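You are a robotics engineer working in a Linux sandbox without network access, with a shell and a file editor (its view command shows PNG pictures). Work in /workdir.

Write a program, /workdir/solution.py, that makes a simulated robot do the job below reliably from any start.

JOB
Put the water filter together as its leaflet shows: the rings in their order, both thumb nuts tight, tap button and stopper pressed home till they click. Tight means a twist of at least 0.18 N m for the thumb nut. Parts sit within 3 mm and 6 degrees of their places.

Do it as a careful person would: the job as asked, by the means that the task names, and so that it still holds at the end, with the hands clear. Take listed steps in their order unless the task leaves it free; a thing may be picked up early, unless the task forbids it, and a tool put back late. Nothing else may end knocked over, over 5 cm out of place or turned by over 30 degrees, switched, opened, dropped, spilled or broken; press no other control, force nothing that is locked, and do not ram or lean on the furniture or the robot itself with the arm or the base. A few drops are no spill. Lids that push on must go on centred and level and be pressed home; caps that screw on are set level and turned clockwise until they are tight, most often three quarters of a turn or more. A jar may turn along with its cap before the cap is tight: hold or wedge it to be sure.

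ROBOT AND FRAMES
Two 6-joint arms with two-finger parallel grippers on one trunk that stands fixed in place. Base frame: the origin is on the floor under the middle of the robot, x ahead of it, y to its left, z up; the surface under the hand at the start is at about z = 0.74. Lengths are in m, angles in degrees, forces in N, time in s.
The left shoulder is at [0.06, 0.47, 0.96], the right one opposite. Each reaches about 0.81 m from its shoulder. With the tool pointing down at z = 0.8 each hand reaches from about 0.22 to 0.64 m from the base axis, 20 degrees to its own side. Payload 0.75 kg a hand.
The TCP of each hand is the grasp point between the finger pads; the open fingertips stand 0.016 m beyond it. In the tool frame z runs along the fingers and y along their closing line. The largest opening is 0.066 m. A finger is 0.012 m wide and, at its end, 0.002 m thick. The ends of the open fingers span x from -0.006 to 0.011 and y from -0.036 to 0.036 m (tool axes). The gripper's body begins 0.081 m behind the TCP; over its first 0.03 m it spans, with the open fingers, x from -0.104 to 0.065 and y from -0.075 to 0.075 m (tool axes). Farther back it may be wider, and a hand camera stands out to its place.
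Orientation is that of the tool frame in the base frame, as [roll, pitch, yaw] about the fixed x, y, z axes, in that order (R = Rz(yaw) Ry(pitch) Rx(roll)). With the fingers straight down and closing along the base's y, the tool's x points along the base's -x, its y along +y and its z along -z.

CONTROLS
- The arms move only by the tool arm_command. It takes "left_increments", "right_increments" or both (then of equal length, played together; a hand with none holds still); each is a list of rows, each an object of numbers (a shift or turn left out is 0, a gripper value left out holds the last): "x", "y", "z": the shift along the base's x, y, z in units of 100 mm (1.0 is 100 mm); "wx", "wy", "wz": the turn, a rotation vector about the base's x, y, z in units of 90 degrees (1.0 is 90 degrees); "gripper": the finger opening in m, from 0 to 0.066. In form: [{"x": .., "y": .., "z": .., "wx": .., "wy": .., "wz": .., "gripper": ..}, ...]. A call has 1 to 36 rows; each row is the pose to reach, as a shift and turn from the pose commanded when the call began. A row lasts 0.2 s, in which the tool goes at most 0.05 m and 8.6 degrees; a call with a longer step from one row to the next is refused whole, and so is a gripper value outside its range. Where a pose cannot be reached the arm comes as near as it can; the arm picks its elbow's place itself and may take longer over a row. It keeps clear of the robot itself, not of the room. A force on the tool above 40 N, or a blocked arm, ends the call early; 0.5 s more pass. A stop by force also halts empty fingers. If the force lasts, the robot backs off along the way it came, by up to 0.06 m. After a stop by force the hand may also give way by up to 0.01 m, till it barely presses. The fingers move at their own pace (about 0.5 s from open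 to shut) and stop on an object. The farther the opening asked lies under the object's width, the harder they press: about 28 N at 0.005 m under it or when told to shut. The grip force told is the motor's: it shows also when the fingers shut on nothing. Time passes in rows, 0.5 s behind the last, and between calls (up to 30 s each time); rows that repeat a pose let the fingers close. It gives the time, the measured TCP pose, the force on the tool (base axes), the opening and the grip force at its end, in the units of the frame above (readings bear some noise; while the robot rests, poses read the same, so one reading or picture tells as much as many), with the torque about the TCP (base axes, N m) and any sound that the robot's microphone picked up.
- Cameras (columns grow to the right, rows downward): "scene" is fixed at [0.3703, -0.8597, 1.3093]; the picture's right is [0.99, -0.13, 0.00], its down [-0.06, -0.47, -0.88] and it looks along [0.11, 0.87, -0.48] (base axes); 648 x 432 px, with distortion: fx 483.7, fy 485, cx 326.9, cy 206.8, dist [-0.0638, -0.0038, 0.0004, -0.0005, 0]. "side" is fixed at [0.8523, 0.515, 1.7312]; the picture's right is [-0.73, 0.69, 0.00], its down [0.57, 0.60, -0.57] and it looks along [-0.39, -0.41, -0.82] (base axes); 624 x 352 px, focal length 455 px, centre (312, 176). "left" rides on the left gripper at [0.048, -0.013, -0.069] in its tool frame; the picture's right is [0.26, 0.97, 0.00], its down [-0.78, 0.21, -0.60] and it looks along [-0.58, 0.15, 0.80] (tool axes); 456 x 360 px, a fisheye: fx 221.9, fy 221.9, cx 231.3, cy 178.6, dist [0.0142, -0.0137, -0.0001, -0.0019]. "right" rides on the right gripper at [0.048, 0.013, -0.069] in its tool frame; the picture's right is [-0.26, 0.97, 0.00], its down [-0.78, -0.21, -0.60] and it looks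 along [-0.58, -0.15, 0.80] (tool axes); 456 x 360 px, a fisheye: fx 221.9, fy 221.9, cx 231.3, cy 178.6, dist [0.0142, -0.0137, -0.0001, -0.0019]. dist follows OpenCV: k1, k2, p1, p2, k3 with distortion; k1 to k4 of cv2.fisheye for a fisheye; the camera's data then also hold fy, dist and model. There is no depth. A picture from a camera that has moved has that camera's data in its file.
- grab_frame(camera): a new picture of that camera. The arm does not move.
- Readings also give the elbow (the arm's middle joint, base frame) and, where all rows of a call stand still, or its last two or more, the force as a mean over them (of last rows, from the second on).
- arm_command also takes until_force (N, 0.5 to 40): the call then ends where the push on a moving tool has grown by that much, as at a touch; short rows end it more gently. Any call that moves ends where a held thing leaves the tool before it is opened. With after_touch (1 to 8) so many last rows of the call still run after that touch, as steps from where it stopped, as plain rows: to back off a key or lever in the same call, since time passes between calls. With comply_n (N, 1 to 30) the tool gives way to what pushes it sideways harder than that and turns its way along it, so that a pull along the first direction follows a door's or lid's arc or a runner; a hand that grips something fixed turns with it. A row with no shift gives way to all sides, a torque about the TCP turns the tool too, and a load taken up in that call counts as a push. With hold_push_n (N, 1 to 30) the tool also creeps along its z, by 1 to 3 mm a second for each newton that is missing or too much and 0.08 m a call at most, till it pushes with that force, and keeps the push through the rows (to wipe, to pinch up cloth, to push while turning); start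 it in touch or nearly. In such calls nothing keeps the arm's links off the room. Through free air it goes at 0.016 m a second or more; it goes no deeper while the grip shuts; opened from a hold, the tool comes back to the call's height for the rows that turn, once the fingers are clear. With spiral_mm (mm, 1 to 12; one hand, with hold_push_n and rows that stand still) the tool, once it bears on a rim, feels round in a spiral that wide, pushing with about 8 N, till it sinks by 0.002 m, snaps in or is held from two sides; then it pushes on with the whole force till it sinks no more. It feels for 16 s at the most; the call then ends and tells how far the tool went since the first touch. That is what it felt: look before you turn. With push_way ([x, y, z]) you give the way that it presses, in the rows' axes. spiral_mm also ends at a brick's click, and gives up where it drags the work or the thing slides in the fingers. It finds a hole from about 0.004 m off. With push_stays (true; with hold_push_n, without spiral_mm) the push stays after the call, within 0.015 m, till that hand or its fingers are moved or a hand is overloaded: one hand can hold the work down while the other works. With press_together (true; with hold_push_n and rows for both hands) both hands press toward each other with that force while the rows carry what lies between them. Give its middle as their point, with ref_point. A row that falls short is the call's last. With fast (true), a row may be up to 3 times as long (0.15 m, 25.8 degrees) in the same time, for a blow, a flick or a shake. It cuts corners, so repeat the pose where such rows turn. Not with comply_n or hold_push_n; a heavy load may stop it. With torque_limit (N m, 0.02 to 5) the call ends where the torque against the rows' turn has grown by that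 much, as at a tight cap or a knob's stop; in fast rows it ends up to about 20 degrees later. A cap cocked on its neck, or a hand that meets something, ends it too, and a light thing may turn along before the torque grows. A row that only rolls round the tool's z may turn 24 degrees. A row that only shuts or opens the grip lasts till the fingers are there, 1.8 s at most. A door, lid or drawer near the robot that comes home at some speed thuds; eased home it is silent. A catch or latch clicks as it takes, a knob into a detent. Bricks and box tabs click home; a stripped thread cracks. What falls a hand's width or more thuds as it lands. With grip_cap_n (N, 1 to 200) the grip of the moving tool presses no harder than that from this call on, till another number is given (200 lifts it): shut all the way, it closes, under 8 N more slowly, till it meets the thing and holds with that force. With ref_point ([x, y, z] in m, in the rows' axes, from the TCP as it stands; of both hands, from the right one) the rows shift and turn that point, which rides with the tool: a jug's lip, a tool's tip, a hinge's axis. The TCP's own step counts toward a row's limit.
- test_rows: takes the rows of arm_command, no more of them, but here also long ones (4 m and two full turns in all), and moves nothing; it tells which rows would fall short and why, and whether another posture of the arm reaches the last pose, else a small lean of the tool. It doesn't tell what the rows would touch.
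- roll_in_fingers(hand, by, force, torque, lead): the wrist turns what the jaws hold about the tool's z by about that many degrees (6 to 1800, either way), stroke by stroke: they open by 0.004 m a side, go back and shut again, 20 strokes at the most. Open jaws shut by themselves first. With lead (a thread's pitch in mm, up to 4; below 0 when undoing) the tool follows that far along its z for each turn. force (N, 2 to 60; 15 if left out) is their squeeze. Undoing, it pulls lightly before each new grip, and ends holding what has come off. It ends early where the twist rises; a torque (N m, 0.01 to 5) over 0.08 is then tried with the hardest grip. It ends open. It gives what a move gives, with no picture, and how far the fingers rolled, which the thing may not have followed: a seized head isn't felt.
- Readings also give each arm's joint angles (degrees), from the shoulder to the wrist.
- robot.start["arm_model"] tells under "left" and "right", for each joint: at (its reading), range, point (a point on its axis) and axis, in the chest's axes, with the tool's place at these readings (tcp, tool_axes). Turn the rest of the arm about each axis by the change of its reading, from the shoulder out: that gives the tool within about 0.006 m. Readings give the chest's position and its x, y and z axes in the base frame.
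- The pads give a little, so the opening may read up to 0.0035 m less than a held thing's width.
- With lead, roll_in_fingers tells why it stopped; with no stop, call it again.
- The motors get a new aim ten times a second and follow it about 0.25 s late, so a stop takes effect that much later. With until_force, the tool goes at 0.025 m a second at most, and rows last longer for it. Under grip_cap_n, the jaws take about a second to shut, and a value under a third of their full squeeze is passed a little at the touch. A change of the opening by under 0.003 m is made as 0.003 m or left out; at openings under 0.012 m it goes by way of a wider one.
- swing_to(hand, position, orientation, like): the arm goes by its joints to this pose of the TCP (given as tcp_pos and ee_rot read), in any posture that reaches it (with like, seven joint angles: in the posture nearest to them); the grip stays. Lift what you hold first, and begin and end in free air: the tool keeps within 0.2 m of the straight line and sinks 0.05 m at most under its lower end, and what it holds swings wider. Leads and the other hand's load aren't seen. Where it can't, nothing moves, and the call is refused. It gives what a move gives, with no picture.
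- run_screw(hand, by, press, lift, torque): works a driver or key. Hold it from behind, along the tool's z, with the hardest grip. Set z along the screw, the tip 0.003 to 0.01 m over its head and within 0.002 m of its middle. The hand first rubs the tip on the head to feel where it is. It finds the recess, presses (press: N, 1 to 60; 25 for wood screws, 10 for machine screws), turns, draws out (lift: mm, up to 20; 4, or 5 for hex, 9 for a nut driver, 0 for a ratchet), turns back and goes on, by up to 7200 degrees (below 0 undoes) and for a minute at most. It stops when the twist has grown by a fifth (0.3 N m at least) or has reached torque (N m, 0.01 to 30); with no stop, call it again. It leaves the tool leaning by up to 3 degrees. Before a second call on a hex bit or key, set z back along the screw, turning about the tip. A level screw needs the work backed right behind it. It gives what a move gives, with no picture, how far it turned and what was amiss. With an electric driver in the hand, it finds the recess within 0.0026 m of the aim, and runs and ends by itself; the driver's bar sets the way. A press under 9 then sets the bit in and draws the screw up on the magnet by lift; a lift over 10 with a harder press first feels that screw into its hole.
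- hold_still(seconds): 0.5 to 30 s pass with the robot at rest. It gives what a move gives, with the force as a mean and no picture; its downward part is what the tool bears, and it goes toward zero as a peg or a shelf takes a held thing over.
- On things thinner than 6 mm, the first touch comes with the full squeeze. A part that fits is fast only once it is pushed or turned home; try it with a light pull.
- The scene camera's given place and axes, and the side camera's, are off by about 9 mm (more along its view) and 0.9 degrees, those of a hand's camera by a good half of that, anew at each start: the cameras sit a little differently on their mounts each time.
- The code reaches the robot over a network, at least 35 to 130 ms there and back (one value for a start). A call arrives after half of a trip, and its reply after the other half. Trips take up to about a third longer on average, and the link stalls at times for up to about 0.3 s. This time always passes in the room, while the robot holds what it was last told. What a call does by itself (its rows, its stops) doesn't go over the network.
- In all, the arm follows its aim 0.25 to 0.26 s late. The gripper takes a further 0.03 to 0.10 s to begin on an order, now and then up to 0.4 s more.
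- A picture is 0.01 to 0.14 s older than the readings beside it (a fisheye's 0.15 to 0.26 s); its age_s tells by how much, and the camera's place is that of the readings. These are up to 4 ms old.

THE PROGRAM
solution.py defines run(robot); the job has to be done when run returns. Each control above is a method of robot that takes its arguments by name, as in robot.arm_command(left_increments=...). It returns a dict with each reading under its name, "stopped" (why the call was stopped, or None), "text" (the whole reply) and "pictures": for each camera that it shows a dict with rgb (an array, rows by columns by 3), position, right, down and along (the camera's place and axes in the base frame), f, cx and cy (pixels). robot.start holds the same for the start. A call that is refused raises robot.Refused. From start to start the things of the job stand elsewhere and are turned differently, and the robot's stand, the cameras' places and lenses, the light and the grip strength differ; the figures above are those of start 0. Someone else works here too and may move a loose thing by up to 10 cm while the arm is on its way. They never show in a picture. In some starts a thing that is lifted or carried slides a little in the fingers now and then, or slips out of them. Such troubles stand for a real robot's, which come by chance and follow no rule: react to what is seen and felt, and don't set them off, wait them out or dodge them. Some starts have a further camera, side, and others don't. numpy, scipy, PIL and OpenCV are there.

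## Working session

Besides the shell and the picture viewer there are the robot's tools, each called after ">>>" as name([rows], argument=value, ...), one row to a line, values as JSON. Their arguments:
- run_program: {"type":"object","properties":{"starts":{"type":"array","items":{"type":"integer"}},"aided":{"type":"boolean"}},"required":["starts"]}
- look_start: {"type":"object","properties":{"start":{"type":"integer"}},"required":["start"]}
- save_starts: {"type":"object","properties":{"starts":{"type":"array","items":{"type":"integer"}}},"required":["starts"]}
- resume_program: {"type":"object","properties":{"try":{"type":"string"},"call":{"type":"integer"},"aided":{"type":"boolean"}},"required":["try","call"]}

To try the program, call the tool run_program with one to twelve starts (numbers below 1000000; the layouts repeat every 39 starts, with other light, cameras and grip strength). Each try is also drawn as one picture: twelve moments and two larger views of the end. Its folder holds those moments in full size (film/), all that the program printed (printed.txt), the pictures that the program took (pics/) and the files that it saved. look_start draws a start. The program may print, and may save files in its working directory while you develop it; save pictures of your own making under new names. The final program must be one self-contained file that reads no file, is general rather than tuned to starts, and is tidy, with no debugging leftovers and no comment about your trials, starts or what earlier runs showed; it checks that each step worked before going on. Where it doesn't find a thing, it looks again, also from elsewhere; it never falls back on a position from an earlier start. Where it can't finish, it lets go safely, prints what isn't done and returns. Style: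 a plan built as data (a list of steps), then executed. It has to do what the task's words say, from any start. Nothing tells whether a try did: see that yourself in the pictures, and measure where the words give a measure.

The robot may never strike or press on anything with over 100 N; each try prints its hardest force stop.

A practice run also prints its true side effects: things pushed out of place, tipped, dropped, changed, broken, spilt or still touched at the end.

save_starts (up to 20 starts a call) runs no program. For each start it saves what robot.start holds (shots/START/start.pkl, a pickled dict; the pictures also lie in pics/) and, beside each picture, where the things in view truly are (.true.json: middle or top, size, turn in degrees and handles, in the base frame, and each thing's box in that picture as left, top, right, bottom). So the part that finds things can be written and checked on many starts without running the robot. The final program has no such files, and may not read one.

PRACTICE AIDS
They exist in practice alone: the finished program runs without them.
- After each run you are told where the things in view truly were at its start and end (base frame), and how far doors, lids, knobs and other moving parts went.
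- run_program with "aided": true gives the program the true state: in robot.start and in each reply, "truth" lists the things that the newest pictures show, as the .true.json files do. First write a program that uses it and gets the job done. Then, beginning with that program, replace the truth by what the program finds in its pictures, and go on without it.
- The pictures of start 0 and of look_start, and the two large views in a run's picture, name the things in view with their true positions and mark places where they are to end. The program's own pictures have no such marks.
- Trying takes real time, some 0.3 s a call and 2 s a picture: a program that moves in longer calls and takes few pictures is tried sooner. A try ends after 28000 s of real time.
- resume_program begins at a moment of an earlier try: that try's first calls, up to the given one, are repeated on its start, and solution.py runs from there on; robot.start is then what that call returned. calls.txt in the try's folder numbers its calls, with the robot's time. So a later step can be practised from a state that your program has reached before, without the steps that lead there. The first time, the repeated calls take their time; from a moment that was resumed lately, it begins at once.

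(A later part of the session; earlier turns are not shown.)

```bash
cd /workdir && ls && wc -l src/*.py exp/*.py
```

```text
__pycache__
an1.py
cal1.py
cal2.out
cal2.pkl
cal2.py
cal3.py
cal4.py
cal5.py
cals.json
col1.py
dev.py
dev_fit.py
exp
fing.pkl
fing1.py
fing2.py
fing3.pkl
fing3.py
fing4.py
fing5.py
fing6.py
fr1.py
fr2.py
lib_dev.py
mk.sh
pics
runs
shots
shp1.pkl
shp1.py
shp2.py
shp3.py
solution.py
src
start0
stiff1.py
stiff2.py
stiff3.py
sv1.py
v
  101 src/a_geom.py
   90 src/b_kinematics.py
  134 src/c_camera.py
   90 src/d_shapes.py
  183 src/e_fitting.py
  156 src/f_arm.py
  117 src/g_room.py
   58 src/h_grasps.py
   51 exp/base.py
   37 exp/e1.py
   14 exp/e10.py
   18 exp/e11.py
   17 exp/e12.py
   15 exp/e13.py
    9 exp/e14.py
   18 exp/e15.py
   22 exp/e16.py
   16 exp/e17.py
   25 exp/e18.py
   27 exp/e19.py
   24 exp/e2.py
   20 exp/e20.py
   20 exp/e21.py
   10 exp/e22.py
   11 exp/e23.py
   19 exp/e3.py
   21 exp/e4.py
   18 exp/e5.py
   17 exp/e6.py
   20 exp/e7.py
   20 exp/e8.py
   18 exp/e9.py
   11 exp/kin.py
   13 exp/log.py
   50 exp/phys.py
 1490 total
```

```bash
cd /workdir && cat src/a_geom.py src/b_kinematics.py src/c_camera.py
```

```text
import math
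from dataclasses import dataclass, field

import cv2
import numpy as np
from scipy.linalg import block_diag
from scipy.spatial import ConvexHull, cKDTree
from scipy.spatial.transform import Rotation

# ---------------------------------------------------------------- geometry

UP = np.array([0.0, 0.0, 1.0])
HANDS = ("left", "right")
rad, deg = math.radians, math.degrees
norm = np.linalg.norm


def unit(v):
    return np.asarray(v, float) / max(norm(v), 1e-12)


def turn(vector):
    """Rotation matrix of a rotation vector."""
    return cv2.Rodrigues(np.asarray(vector, float))[0]


def turn_vector(matrix):
    return Rotation.from_matrix(matrix).as_rotvec()


def turn_onto(a, b):
    """The smallest rotation that takes direction a to direction b."""
    axis = np.cross(a, b)
    if norm(axis) < 1e-9:
        axis = np.cross(a, [1.0, 0.0, 0.0] if abs(a[0]) < 0.9 else [0.0, 1.0, 0.0])
    return turn(unit(axis) * angle_between(a, b))


def angle_between(a, b):
    return math.atan2(norm(np.cross(a, b)), float(np.dot(a, b)))


def skew(v):
    return np.array([[0.0, -v[2], v[1]], [v[2], 0.0, -v[0]], [-v[1], v[0], 0.0]])


def pose(position=(0.0, 0.0, 0.0), rotation=None):
    T = np.eye(4)
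    T[:3, 3] = position
    if rotation is not None:
        T[:3, :3] = rotation
    return T


def inverse(T):
    return pose(-T[:3, :3].T @ T[:3, 3], T[:3, :3].T)


def carry(T, points):
    """Points given in frame T, expressed in the outer frame; for many frames, one set of points for each."""
    return np.asarray(points, float) @ np.swapaxes(T[..., :3, :3], -1, -2) + (T[:3, 3] if T.ndim == 2 else T[:, None, :3, 3])


def shifted(T, shift):
    T = T.copy()
    T[..., :3, 3] += shift
    return T


def spun(angle):
    return pose(rotation=turn(angle * UP))


def nudged(T, step):
    """T moved by a small shift and turn, both given in its own axes."""
    return T @ pose(step[:3], turn(step[3:]))


def difference(A, B):
    """The step, in the axes of A, that takes A to B."""
    D = inverse(A) @ B
    return np.r_[D[:3, 3], turn_vector(D[:3, :3])]


def adjoint(T):
    """Maps a step in the axes of T to the same motion as a step in the outer frame."""
    A = np.zeros((6, 6))
    A[:3, :3] = A[3:, 3:] = T[:3, :3]
    A[:3, 3:] = skew(T[:3, 3]) @ T[:3, :3]
    return A


def turned_about(T, point, vector):
    R = turn(vector)
    return pose(point + R @ (T[:3, 3] - point), R @ T[:3, :3])


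def tilt_of(T):
    return deg(angle_between(T[:3, 2], UP))


# ---------------------------------------------------------------- arm kinematics

UPPER_ARM = np.array([0.0596, 0.0, 0.3])
FOREARM, WRIST_TO_TCP = 0.3, 0.1997
LINKS = np.array([[0, 0, 0], [0, 0, 0], UPPER_ARM, [0, 0, 0], [0, 0, FOREARM], [0, 0, 0]], float)
JOINT_AXES = (2, 1, 1, 2, 1, 2)


def joint_frames(angles):
    """The frames after each joint and that of the tool, from the shoulder; for one posture or many."""
    angles = np.asarray(angles, float)
    frames, T = [], np.eye(4)
    for joint, axis in enumerate(JOINT_AXES):
        a, b = (axis + 1) % 3, (axis + 2) % 3
        step = np.tile(pose(LINKS[joint]), angles.shape[:-1] + (1, 1))
        step[..., a, a] = step[..., b, b] = np.cos(angles[..., joint])
        step[..., b, a] = np.sin(angles[..., joint])
        step[..., a, b] = -step[..., b, a]
        T = T @ step
        frames.append(T)
    return frames + [T @ pose(WRIST_TO_TCP * UP)]


def jacobian(angles):
    """Shift and turn of the tool, in the shoulder's axes, for each joint's turn."""
    *frames, tool = joint_frames(angles)
    axes = np.array([T[:3, axis] for T, axis in zip(frames, JOINT_AXES)])
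    origins = np.array([T[:3, 3] for T in frames])
    return np.hstack([np.cross(axes, tool[:3, 3] - origins), axes]).T


def joint_angles(T):
    """The posture (elbow up, wrist bent forward) for tool poses from the shoulder; NaN beyond reach."""
    wrist = T[..., :3, 3] - WRIST_TO_TCP * T[..., :3, 2]
    upper, crank = norm(UPPER_ARM), math.atan2(UPPER_ARM[0], UPPER_ARM[2])
    bend = ((wrist ** 2).sum(-1) - upper ** 2 - FOREARM ** 2) / (2 * upper * FOREARM)
    bend = np.arccos(np.where(abs(bend) < 1, bend, np.nan))
    lean = (np.arctan2(np.hypot(wrist[..., 0], wrist[..., 1]), wrist[..., 2])
            - np.arctan2(FOREARM * np.sin(bend), upper + FOREARM * np.cos(bend)))
    arm = [np.arctan2(wrist[..., 1], wrist[..., 0]), lean - crank, bend + crank]
    forearm = joint_frames(np.stack(arm + [np.zeros_like(bend)] * 3, -1))[2]
    M = np.swapaxes(forearm[..., :3, :3], -1, -2) @ T[..., :3, :3]
    return np.stack(arm + [np.arctan2(M[..., 1, 2], M[..., 0, 2]), np.arccos(np.clip(M[..., 2, 2], -1, 1)),
                           np.arctan2(M[..., 2, 1], -M[..., 2, 0])], -1)


def comfort(angles):
    """How far postures stay from the joints' ends, a stretched elbow and a straight wrist; below 0 they are barred."""
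    low, high = np.radians([[-120, -95, 23, -150, 14, -168], [120, 66, 168, 150, 122, 168]])
    return np.nan_to_num(np.minimum(angles - low, high - angles).min(-1), nan=-1.0)


class Calibration:
    """How an arm truly stands for its readings: joint offsets, then shoulder and camera mount errors."""

    def __init__(self, shoulder, mount):
        self.shoulder, self.read_mount = pose(shoulder), mount
        self.errors, self.expected = np.zeros(18), np.zeros(18)
        self.spread = np.repeat([0.015, 0.05, 0.003, 0.007, 4e-4, 0.002], 3)

    def root(self):
        return nudged(self.shoulder, self.errors[6:12])

    def mount(self):
        return nudged(self.read_mount, self.errors[12:])

    def frames(self, angles):
        root = self.root()
        return [root @ T for T in joint_frames(angles + self.errors[:6])]

    def tool(self, angles):
        return self.frames(angles)[-1]

    def angles(self, tool):
        return joint_angles(inverse(self.root()) @ tool) - self.errors[:6]

    def read_tool(self, angles):
        return self.shoulder @ joint_frames(angles)[-1]

    def read_angles(self, tool):
        return joint_angles(inverse(self.shoulder) @ tool)

    def camera_slopes(self, angles):
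        """Derivative of the camera's pose, as a step in its own axes, by the errors."""
        true = angles + self.errors[:6]
        tool, mount = joint_frames(true)[-1], self.mount()
        joints = adjoint(inverse(mount)) @ np.kron(np.eye(2), tool[:3, :3].T) @ jacobian(true)
        return np.hstack([joints, adjoint(inverse(tool @ mount)), np.eye(6)])


# ---------------------------------------------------------------- cameras

# A finger in the tool frame, y counted outward from its pad: three outline edges, and two convex blocks.
FINGER_EDGES = 1e-3 * np.array([[[8.3, 2.9, 13.5], [13.8, 15.0, -14.6]],
                                [[5.3, 0.1, 15.9], [-0.1, 0.0, 15.6]],
                                [[-2.7, 0.2, 13.3], [-23.2, 6.1, -42.2]]])
FINGER_BLOCKS = [1e-3 * np.array(corners) for corners in (
    [[7.4, 0, 16], [-1.9, 0, 15.6], [7.8, 1.9, 16], [-1.9, 1.9, 15.6], [-28.2, 7.6, -57], [-28.2, 27, -42],
     [19.7, 27, -42], [21.5, 8, -57], [-28.2, 8, -80], [-28.2, 27, -80], [21, 27, -80], [21, 8, -80]],
    [[x, y, z] for y in (6, 27) for x, z in ((15, -38), (25, -45), (29, -52), (28, -60), (21, -68), (10, -60))])]
FINGER_PLANES = [np.unique(ConvexHull(corners).equations.round(6), axis=0) for corners in FINGER_BLOCKS]

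COLOURS = {
    "blue": lambda r, g, b: ((b - r) / b - 0.05) / 0.2,
    "red": lambda r, g, b: ((r - np.maximum(g, b)) / r - 0.45) / 0.15,
    "pink": lambda r, g, b: np.minimum(((r - g) / r - 0.05) / 0.1, ((b - g) / r + 0.12) / 0.08),
    "yellow": lambda r, g, b: ((g - b - 1.2 * (r - g).clip(0)) / g - 0.15) / 0.15,
    "black": lambda r, g, b: np.minimum((150 - r) / 40, (0.35 - abs(r - b) / r) / 0.1),
}


class Picture:
    """One picture with its lens. Points are in the camera's own frame."""

    def __init__(self, data):
        self.rgb = np.asarray(data["rgb"], np.uint8)
        self.height, self.width = self.rgb.shape[:2]
        self.focal = np.array([data["f"], data.get("fy", data["f"])], float)
        self.centre = np.array([data["cx"], data["cy"]], float)
        self.fisheye = data.get("model") == "fisheye"
        self.dist = np.asarray(data.get("dist", np.zeros(5)), float)
        axes = np.column_stack([data["right"], data["down"], data["along"]])
        self.read_pose = pose(data["position"], Rotation.from_matrix(axes).as_matrix())
        self.smooth = cv2.GaussianBlur(self.rgb.astype(np.float32), (0, 0), 0.7)
        self.likenesses = {}

    def project(self, P):
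        P = np.asarray(P, float)
        k = self.dist
        if self.fisheye:
            r = np.hypot(P[..., 0], P[..., 1]) + 1e-12
            a = np.minimum(np.arctan2(r, P[..., 2]), 1.35)
            s = a * a
            xy = P[..., :2] * (a * (1 + s * (k[0] + s * (k[1] + s * (k[2] + s * k[3])))) / r)[..., None]
        else:
            x, y = np.moveaxis(np.clip(P[..., :2] / np.maximum(P[..., 2:], 1e-6), -1.1, 1.1), -1, 0)
            s = x * x + y * y
            gain = 1 + s * (k[0] + s * (k[1] + s * k[4]))
            xy = np.stack([x * gain + 2 * k[2] * x * y + k[3] * (s + 2 * x * x),
                           y * gain + k[2] * (s + 2 * y * y) + 2 * k[3] * x * y], -1)
        return xy * self.focal + self.centre

    def rays(self, pixels):
        pixels = np.asarray(pixels, float).reshape(-1, 1, 2)
        K = np.array([[self.focal[0], 0, self.centre[0]], [0, self.focal[1], self.centre[1]], [0, 0, 1]])
        undistort = cv2.fisheye.undistortPoints if self.fisheye else cv2.undistortPoints
        xy = undistort(pixels, K, self.dist).reshape(-1, 2)
        rays = np.column_stack([xy, np.ones(len(xy))])
        return rays / norm(rays, axis=1, keepdims=True)

    def slopes(self, P):
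        """Derivative of the pixel by the point, as an array [point, pixel axis, space axis]."""
        steps = 1e-5 * np.eye(3)[:, None]
        return np.moveaxis(self.project(P + steps) - self.project(P), 0, -1) / 1e-5

    def contains(self, pixels, margin=3):
        inside = np.all((pixels > margin) & (pixels < [self.width - margin, self.height - margin]), axis=-1)
        return inside & ((not self.fisheye) | (norm(pixels - self.centre, axis=-1) < 1.06 * self.focal[0] - margin))

    def sample(self, pixels, image=None):
        image = self.smooth if image is None else image
        return cv2.remap(image, pixels.astype(np.float32), None, cv2.INTER_LINEAR, borderMode=cv2.BORDER_REPLICATE)

    def likeness(self, colour):
        """For each pixel, from 0 to 1, how much it looks like a part of this colour."""
        if colour not in self.likenesses:
            self.likenesses[colour] = COLOURS[colour](*np.moveaxis(self.smooth + 8, -1, 0)).clip(0, 1).astype(np.float32)
        return self.likenesses[colour]


def behind_fingers(eye, points, opening, margin=0.001):
    """Which points (tool frame) a finger hides from the eye."""
    hidden = np.zeros(len(points), bool)
    for side in (1, -1):
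        start, end = (p * [1, side, 1] - [0, opening / 2, 0] for p in (eye, points))
        for planes in FINGER_PLANES:
            outside = planes[:, :3] @ start + planes[:, 3] - margin
            rate = (end - start) @ planes[:, :3].T + 1e-12
            crossing = -outside / rate
            enter = np.where(rate < 0, crossing, 0).max(1)
            hidden |= enter < np.where(rate > 0, crossing, 1).min(1).clip(max=1)
    return hidden


def finger_outline(picture, mount, opening):
    """Points along the fingers' outline in the tool frame, and the outward normals of their pixels."""
    points, normals = [], []
    for side in (1, -1):
        for (start, end), count, sense in zip(FINGER_EDGES, (14, 7, 21), (1, -1, -1)):
            line = (np.linspace(start, end, count) + [0, opening / 2, 0]) * [1, side, 1]
            tangent = np.gradient(picture.project(carry(inverse(mount), line)), axis=0)
            points.append(line)
            normals.append(tangent[:, ::-1] * [1, -1] * side * sense / norm(tangent, axis=1, keepdims=True))
    return np.vstack(points), np.vstack(normals)


def mount_from_fingers(pictures, mount, opening):
    """The camera's true pose in the tool frame, from the dark outline of the fingers in its pictures."""
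    picture, given = pictures[0], mount
    shade = np.mean([np.log(each.smooth[..., 0] + 15) for each in pictures], axis=0)
    points, normals = finger_outline(picture, mount, opening)
    across = normals * picture.focal / norm(points - mount[:3, 3], axis=1, keepdims=True)
    for step, count in ((0.002, 9), (0.001, 5), (0.0005, 4)):
        shifts = step * (np.indices((2 * count + 1,) * 3).reshape(3, -1).T - count)
        pixels = picture.project((points - mount[:3, 3] - shifts[:, None]) @ mount[:3, :3])
        rise = picture.sample(pixels + step * across, shade) - picture.sample(pixels - step * across, shade)
        near_tips = rise.clip(0, 0.7).reshape(len(shifts), 2, 6, 7)[:, :, :4].mean(3)
        mount = shifted(mount, shifts[np.log(near_tips + 0.03).sum((1, 2)).argmax()])
    shade = np.mean([each.smooth[..., 0] for each in pictures], axis=0)
    along = np.arange(-2.5, 2.6, 0.25)
    stiffness = np.diag([0.0] * 3 + [0.007 ** -2] * 3)
    for _ in range(5):
        P = carry(inverse(mount), points)
        rise = np.diff(picture.sample(picture.project(P)[:, None] + normals[:, None] * along[:, None], shade)).clip(0)
        peak = (rise - 0.6 * rise.max(1, keepdims=True)).clip(0) + 1e-9
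        offset = peak @ (along[1:] - 0.125) / peak.sum(1)
        weight = (rise.max(1) / 3).clip(0, 1) / (1 + (offset / 0.7) ** 2)
        push = np.einsum("ni,nij->nj", normals, picture.slopes(P))
        J = -np.hstack([push, np.cross(P, push)])
        mount = nudged(mount, np.linalg.solve((J.T * weight) @ J + stiffness,
                                              J.T @ (weight * offset) + stiffness @ difference(mount, given)))
    return mount
```

```bash
cd /workdir && cat src/d_shapes.py src/e_fitting.py
```

```text
# ---------------------------------------------------------------- shapes

TABLE, BOARD = 0.740, 0.752


class Kind:
    """A sort of part, made of upright tubes: inner and outer radius, bottom, top, x, y (mm).

    The grip is given by its width, its height and its distance from the axis."""

    def __init__(self, name, colour, tubes, grip=(0, 0, 0), glass=(), count=2, two_faced=False):
        self.name, self.colour, self.count, self.two_faced = name, colour, count, two_faced
        self.solids = 1e-3 * np.array([list(tube) + [0] * (6 - len(tube)) for tube in [*tubes, *glass]], float)
        self.tubes = self.solids[:len(tubes)]
        self.width, self.grip_height, self.grip_radius = 1e-3 * np.array(grip)
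        self.radius = self.tubes[:, 1].max()
        self.bottom, self.top = self.tubes[:, 2].min(), self.tubes[:, 3].max()
        self.extent = math.hypot(self.radius, max(self.top, -self.bottom))
        self.rims = self._rims()

    def _rims(self):
        """Points along all circular edges: place, tangent, outward direction, spacing."""
        rows = []
        for inner, outer, low, high, x, y in self.tubes:
            for radius, outward in ((outer, 1), (inner, -1)) if inner else ((outer, 1),):
                count = int(np.clip(radius / 0.0005, 12, 96))
                angle = (np.arange(count) + 0.5) * 2 * math.pi / count
                spoke = np.column_stack([np.cos(angle), np.sin(angle), np.zeros(count)])
                for z, upward in ((low, -1), (high, 1)):
                    rows.append(np.column_stack([radius * spoke + [x, y, z], np.cross(UP, spoke),
                                                 outward * spoke + upward * UP,
                                                 np.full(count, radius * 2 * math.pi / count)]))
        return np.vstack(rows)

    def edges(self, eye):
        """The rims and the side outlines that can be seen from the eye, in the same form."""
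        rows = [self.rims]
        for _, outer, low, high, x, y in self.tubes:
            distance, count = math.hypot(eye[0] - x, eye[1] - y), min(int((high - low) / 0.003), 16)
            for side in (-1, 1) if distance > outer and count else ():
                angle = math.atan2(eye[1] - y, eye[0] - x) + side * math.acos(outer / distance)
                c, s, step = math.cos(angle), math.sin(angle), (high - low) / count
                rows.append(np.array([[x + outer * c, y + outer * s, low + (i + 0.5) * step, 0, 0, 1, c, s, 0, step]
                                      for i in range(count)]))
        rows = np.vstack(rows)
        return rows[self.depth(eye, rows[:, :3] + 3e-4 * rows[:, 6:9]) < 1e-5]

    def depth(self, eye, points, beyond=0.0):
        """How far the lines from the eye to the points, and so much beyond, run inside the body."""
        inner, outer, low, high = self.tubes.T[:4]
        way = points - eye
        length = norm(way, axis=1, keepdims=True)
        way = way / length + 1e-12
        first, second = (low - eye[2]) / way[:, 2:], (high - eye[2]) / way[:, 2:]
        enter, leave = np.minimum(first, second).clip(0), np.minimum(np.maximum(first, second), length + beyond)
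        offset = eye[:2] - self.tubes[:, 4:]
        flat = (way[:, :2] ** 2).sum(1, keepdims=True)
        nearest = -(way[:, :2] @ offset.T) / flat
        total = 0.0
        for radius, sign in ((outer, 1), (inner, -1)):
            half = np.sqrt((nearest ** 2 - ((offset ** 2).sum(1) - radius ** 2) / flat).clip(0))
            total = total + sign * (np.minimum(leave, nearest + half) - np.maximum(enter, nearest - half)).clip(0)
        return total.sum(1)

    def distance(self, points):
        """Distance of points from the body; negative inside."""
        inner, outer, low, high, x, y = self.solids.T
        radius, z = np.hypot(points[..., :1] - x, points[..., 1:2] - y), points[..., 2:]
        across, along = np.maximum(radius - outer, np.where(inner > 0, inner - radius, -1)), np.maximum(low - z, z - high)
        return (np.hypot(across.clip(0), along.clip(0)) + np.maximum(across, along).clip(max=0)).min(-1)


BASE = Kind("base", None, [(0, 87.7, 0, 38), (0, 85, 38, 124.4), (0, 88.1, 124.4, 133.4), (78.3, 78.9, 133.4, 143),
                           (0, 3.8, 133.4, 199, 0, 39), (0, 3.75, 199, 219.2, 0, 39),
                           (0, 3.8, 133.4, 199, 0, -39), (0, 3.75, 199, 219.2, 0, -39),
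                           (0, 11, 39, 62.4, 116.1), (0, 3.3, 62.4, 75, 116.1)], glass=[(0, 13, 22, 60, 100)], count=1)
BUTTON = Kind("tap button", "red", [(0, 13.3, -9, 9)], grip=(26, 1, 0), count=1)
SEAT = Kind("rubber seat", "blue", [(5.5, 28, -4.5, 4.5)], grip=(56, 2, 0), two_faced=True)
MINERAL = Kind("mineral ring", "pink", [(5.5, 20, -9, 9)], grip=(40, 0, 0), two_faced=True)
CARBON = Kind("carbon ring", "black", [(5.5, 19.8, -9, 9)], grip=(40, 0, 0), two_faced=True)
SAND = Kind("sand ring", "yellow", [(5.5, 20, -9, 9)], grip=(40, 0, 0), two_faced=True)
CANDLE = Kind("ceramic candle", None, [(4, 26.6, -31, 30)], grip=(54, 14, 0))
NUT = Kind("thumb nut", "blue", [(3.9, 14.3, -8, 8)], grip=(29, 1, 0))
TANK = Kind("upper tank", None, [(81.7, 86.4, -52.5, -42), (82, 86.4, 40, 52)], grip=(5, 36, 84),
            glass=[(82, 86, -42, 40)], count=1, two_faced=True)
LID = Kind("tank lid", None, [(0, 79, -17, -8), (0, 88.1, -8, -5), (14.3, 18.3, -5, 17)], grip=(37, 6, 0), count=1)
STOPPER = Kind("filler stopper", "blue", [(0, 13, -12.5, -2), (0, 19, -2, 12)], grip=(38, 6, 0), count=1)
KINDS = (BASE, BUTTON, SEAT, MINERAL, CARBON, SAND, CANDLE, NUT, TANK, LID, STOPPER)


# ---------------------------------------------------------------- fitting shapes to pictures

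FLAT = np.array([0.02, 0.02, 3e-4, 0.002, 0.002, 1e-4])
LOOSE = np.array([0.02, 0.02, 0.02, 0.3, 0.3, 1e-4])
FIXED = np.full(6, 1e-5)


@dataclass(eq=False)
class Thing:
    """A part, with its pose in the room (in the tool frame while held) and how sure that is, in its own axes."""
    kind: Kind
    pose: np.ndarray
    spread: np.ndarray = field(default_factory=FLAT.copy)
    holder: Calibration = None

    @property
    def place(self):
        return self.pose[:3, 3]

    @property
    def axis(self):
        return self.pose[:3, 2]


@dataclass(eq=False)
class View:
    """A picture, where it was taken from, and the error found in that."""
    picture: Picture
    calibration: Calibration = None
    angles: np.ndarray = None
    opening: float = 0.0
    slack: float = 1.0
    error: np.ndarray = field(default_factory=lambda: np.zeros(6))

    def camera(self):
        arm = self.calibration
        return nudged(arm.tool(self.angles) @ arm.mount() if arm else self.picture.read_pose, self.error)

    def tool(self):
        return self.camera() @ inverse(self.calibration.mount())

    def stiffness(self):
        """Inverse covariance of the camera's error: mostly play in the arm's joints."""
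        spread = np.diag(np.r_[[5e-4] * 3, [0.001] * 3] ** 2)
        if self.calibration:
            play = self.calibration.camera_slopes(self.angles)[:, :6] * np.r_[[0.0015] * 3, [0.003] * 3]
            spread = spread + play @ play.T
        return np.linalg.inv(spread * self.slack ** 2)

    def locate(self, thing, camera):
        """The thing's pose in the camera's frame."""
        return inverse(thing.holder.mount() if thing.holder else camera) @ thing.pose

    def sees(self, points, others, camera):
        """Which points (camera frame) lie in the picture, clear of the fingers and of other things."""
        seen = self.picture.contains(self.picture.project(points))
        if self.calibration and seen.any():
            mount = self.calibration.mount()
            seen &= ~behind_fingers(mount[:3, 3], carry(mount, points), self.opening)
        ways = points / norm(points, axis=1, keepdims=True)
        for other in others if seen.any() else ():
            if other.holder in (None, self.calibration):
                T = self.locate(other, camera)
                if (norm(T[:3, 3]) ** 2 - (ways @ T[:3, 3]) ** 2).min() < other.kind.extent ** 2:
                    seen &= other.kind.depth(inverse(T)[:3, 3], carry(inverse(T), points)) < 5e-4
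        return seen


@dataclass
class Edges:
    """Points on a thing's edges as one view should show them."""
    pixels: np.ndarray
    normals: np.ndarray
    slopes: np.ndarray
    share: np.ndarray
    outline: np.ndarray
    points: np.ndarray


def expected_edges(view, thing, others=()):
    camera, picture = view.camera(), view.picture
    T = view.locate(thing, camera)
    if thing.holder not in (None, view.calibration) or angle_between(T[:3, 3], UP) > 1.1 + thing.kind.extent / norm(T[:3, 3]):
        return None
    eye = inverse(T)[:3, 3]
    rows = thing.kind.edges(eye)
    if len(rows):
        rows = rows[view.sees(carry(T, rows[:, :3]), [other for other in others if other is not thing], camera)]
    if len(rows) < 6:
        return None
    points, outward = rows[:, :3], rows[:, 6:9]
    seen = carry(T, points)
    slopes = picture.slopes(seen) @ T[:3, :3]
    tangents = np.einsum("nij,nj->ni", slopes, rows[:, 3:6])
    stretch = norm(tangents, axis=1) + 1e-9
    normals = tangents[:, ::-1] * [1, -1] / stretch[:, None]
    normals *= np.where(np.einsum("ni,nij,nj->n", normals, slopes, outward) < 0, -1, 1)[:, None]
    push = np.einsum("ni,nij->nj", normals, slopes)
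    return Edges(picture.project(seen), normals, np.hstack([push, np.cross(points, push)]),
                 (stretch * rows[:, 9] / 4).clip(max=1), thing.kind.depth(eye, points + 3e-4 * outward, 1.0) < 1e-5, points)


def contrast(change):
    """Strength of a change in colour; hue counts for more than brightness."""
    grey = change.mean(-1)
    return np.sqrt(0.5 * grey ** 2 + 1.5 * ((change - grey[..., None]) ** 2).sum(-1))


def nearest_edges(picture, edges, reach, colour=None):
    """Offset to the likeliest edge across each expected point, and how much it counts."""
    along = np.arange(-reach - 1, reach + 1.01, 0.5)
    line = edges.pixels[:, None] + edges.normals[:, None] * along[:, None]
    sideways = (edges.normals[:, ::-1] * [1, -1])[:, None]
    profile = sum(picture.sample(line + step * sideways) for step in (-1, 0, 1)) / 3
    strength, along = contrast(profile[:, 2:] - profile[:, :-2]), along[1:-1]
    before, peak, after = strength[:, :-2], strength[:, 1:-1], strength[:, 2:]
    merit = np.sqrt(peak) * np.exp(-0.5 * (along[1:-1] / reach) ** 2) * ((peak >= before) & (peak > after))
    if colour:
        inside, outside = (picture.sample(line[:, 2:-2] + step * edges.normals[:, None], picture.likeness(colour))
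                           for step in (-2, 2))
        merit *= np.where(edges.outline[:, None], 0.3 + (inside - outside).clip(0), 0.3 + inside)
    best = np.arange(len(merit)), merit.argmax(1)
    before, peak, after = before[best], peak[best], after[best]
    offset = along[1:-1][best[1]] + 0.25 * ((before - after) / (before - 2 * peak + after - 1e-9)).clip(-2, 2)
    return offset, ((peak - 2.5) / 8).clip(0, 1) * (merit[best] > 0) * edges.share


def adjust(views, things, reaches=(5, 3, 2, 2), others=(), calibrations=()):
    """Moves things, cameras and the given calibrations till the things' edges lie on those in the pictures."""
    blocks = list(views) + list(things) + list(calibrations)
    ends = np.cumsum([18 if isinstance(block, Calibration) else 6 for block in blocks])
    slots = {id(block): np.arange(start, end) for block, start, end in zip(blocks, np.r_[0, ends], ends)}
    expected = [thing.pose for thing in things]
    prior = block_diag(*[view.stiffness() for view in views], *[np.diag(thing.spread ** -2.0) for thing in things],
                       *[np.diag(arm.spread ** -2.0) for arm in calibrations])
    for reach in reaches:
        pull = prior @ np.concatenate([-view.error for view in views]
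                                      + [difference(thing.pose, start) for thing, start in zip(things, expected)]
                                      + [arm.expected - arm.errors for arm in calibrations])
        terms = []
        for view in views:
            camera = view.camera()
            moves, index = np.eye(6), slots[id(view)]
            if view.calibration in calibrations:
                moves = np.hstack([moves, view.calibration.camera_slopes(view.angles)])
                index = np.r_[index, slots[id(view.calibration)]]
            for thing in things:
                edges = expected_edges(view, thing, [*things, *others])
                if edges:
                    seen_from = 0 * moves if thing.holder else -adjoint(inverse(view.locate(thing, camera))) @ moves
                    terms.append((np.r_[slots[id(thing)], index], edges.slopes @ np.hstack([np.eye(6), seen_from]),
                                  edges.outline, *nearest_edges(view.picture, edges, reach, thing.kind.colour)))
        step = np.zeros(ends[-1])
        for scale in (reach, reach / 2, max(reach / 4, 0.6)):
            H, b = prior.copy(), pull.copy()
            for index, J, outline, offset, weight in terms:
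                weight = weight / (1 + ((offset - J @ step[index]) / scale) ** 2)
                # An outline may look a little too wide or narrow all round, through blur and glare.
                widen = weight * outline
                weighted = J.T * weight - np.outer(J.T @ widen, widen) / (widen.sum() + 0.25 ** -2)
                H[np.ix_(index, index)] += weighted @ J
                b[index] += weighted @ offset
            step = np.linalg.solve(H, b)
        for view in views:
            view.error = view.error + step[slots[id(view)]]
        for thing in things:
            thing.pose = nudged(thing.pose, step[slots[id(thing)]])
        for arm in calibrations:
            arm.errors = arm.errors + step[slots[id(arm)]]


def agreement(views, thing, others=()):
    """The share of a thing's expected edges that the views show, and how many points were expected."""
    found = total = 0.0
    for view in views:
        edges = expected_edges(view, thing, others)
        if edges:
            offset, weight = nearest_edges(view.picture, edges, 2, thing.kind.colour)
            found += weight @ np.exp(-offset ** 2)
            total += edges.share.sum()
    return found / max(total, 1.0), total
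```

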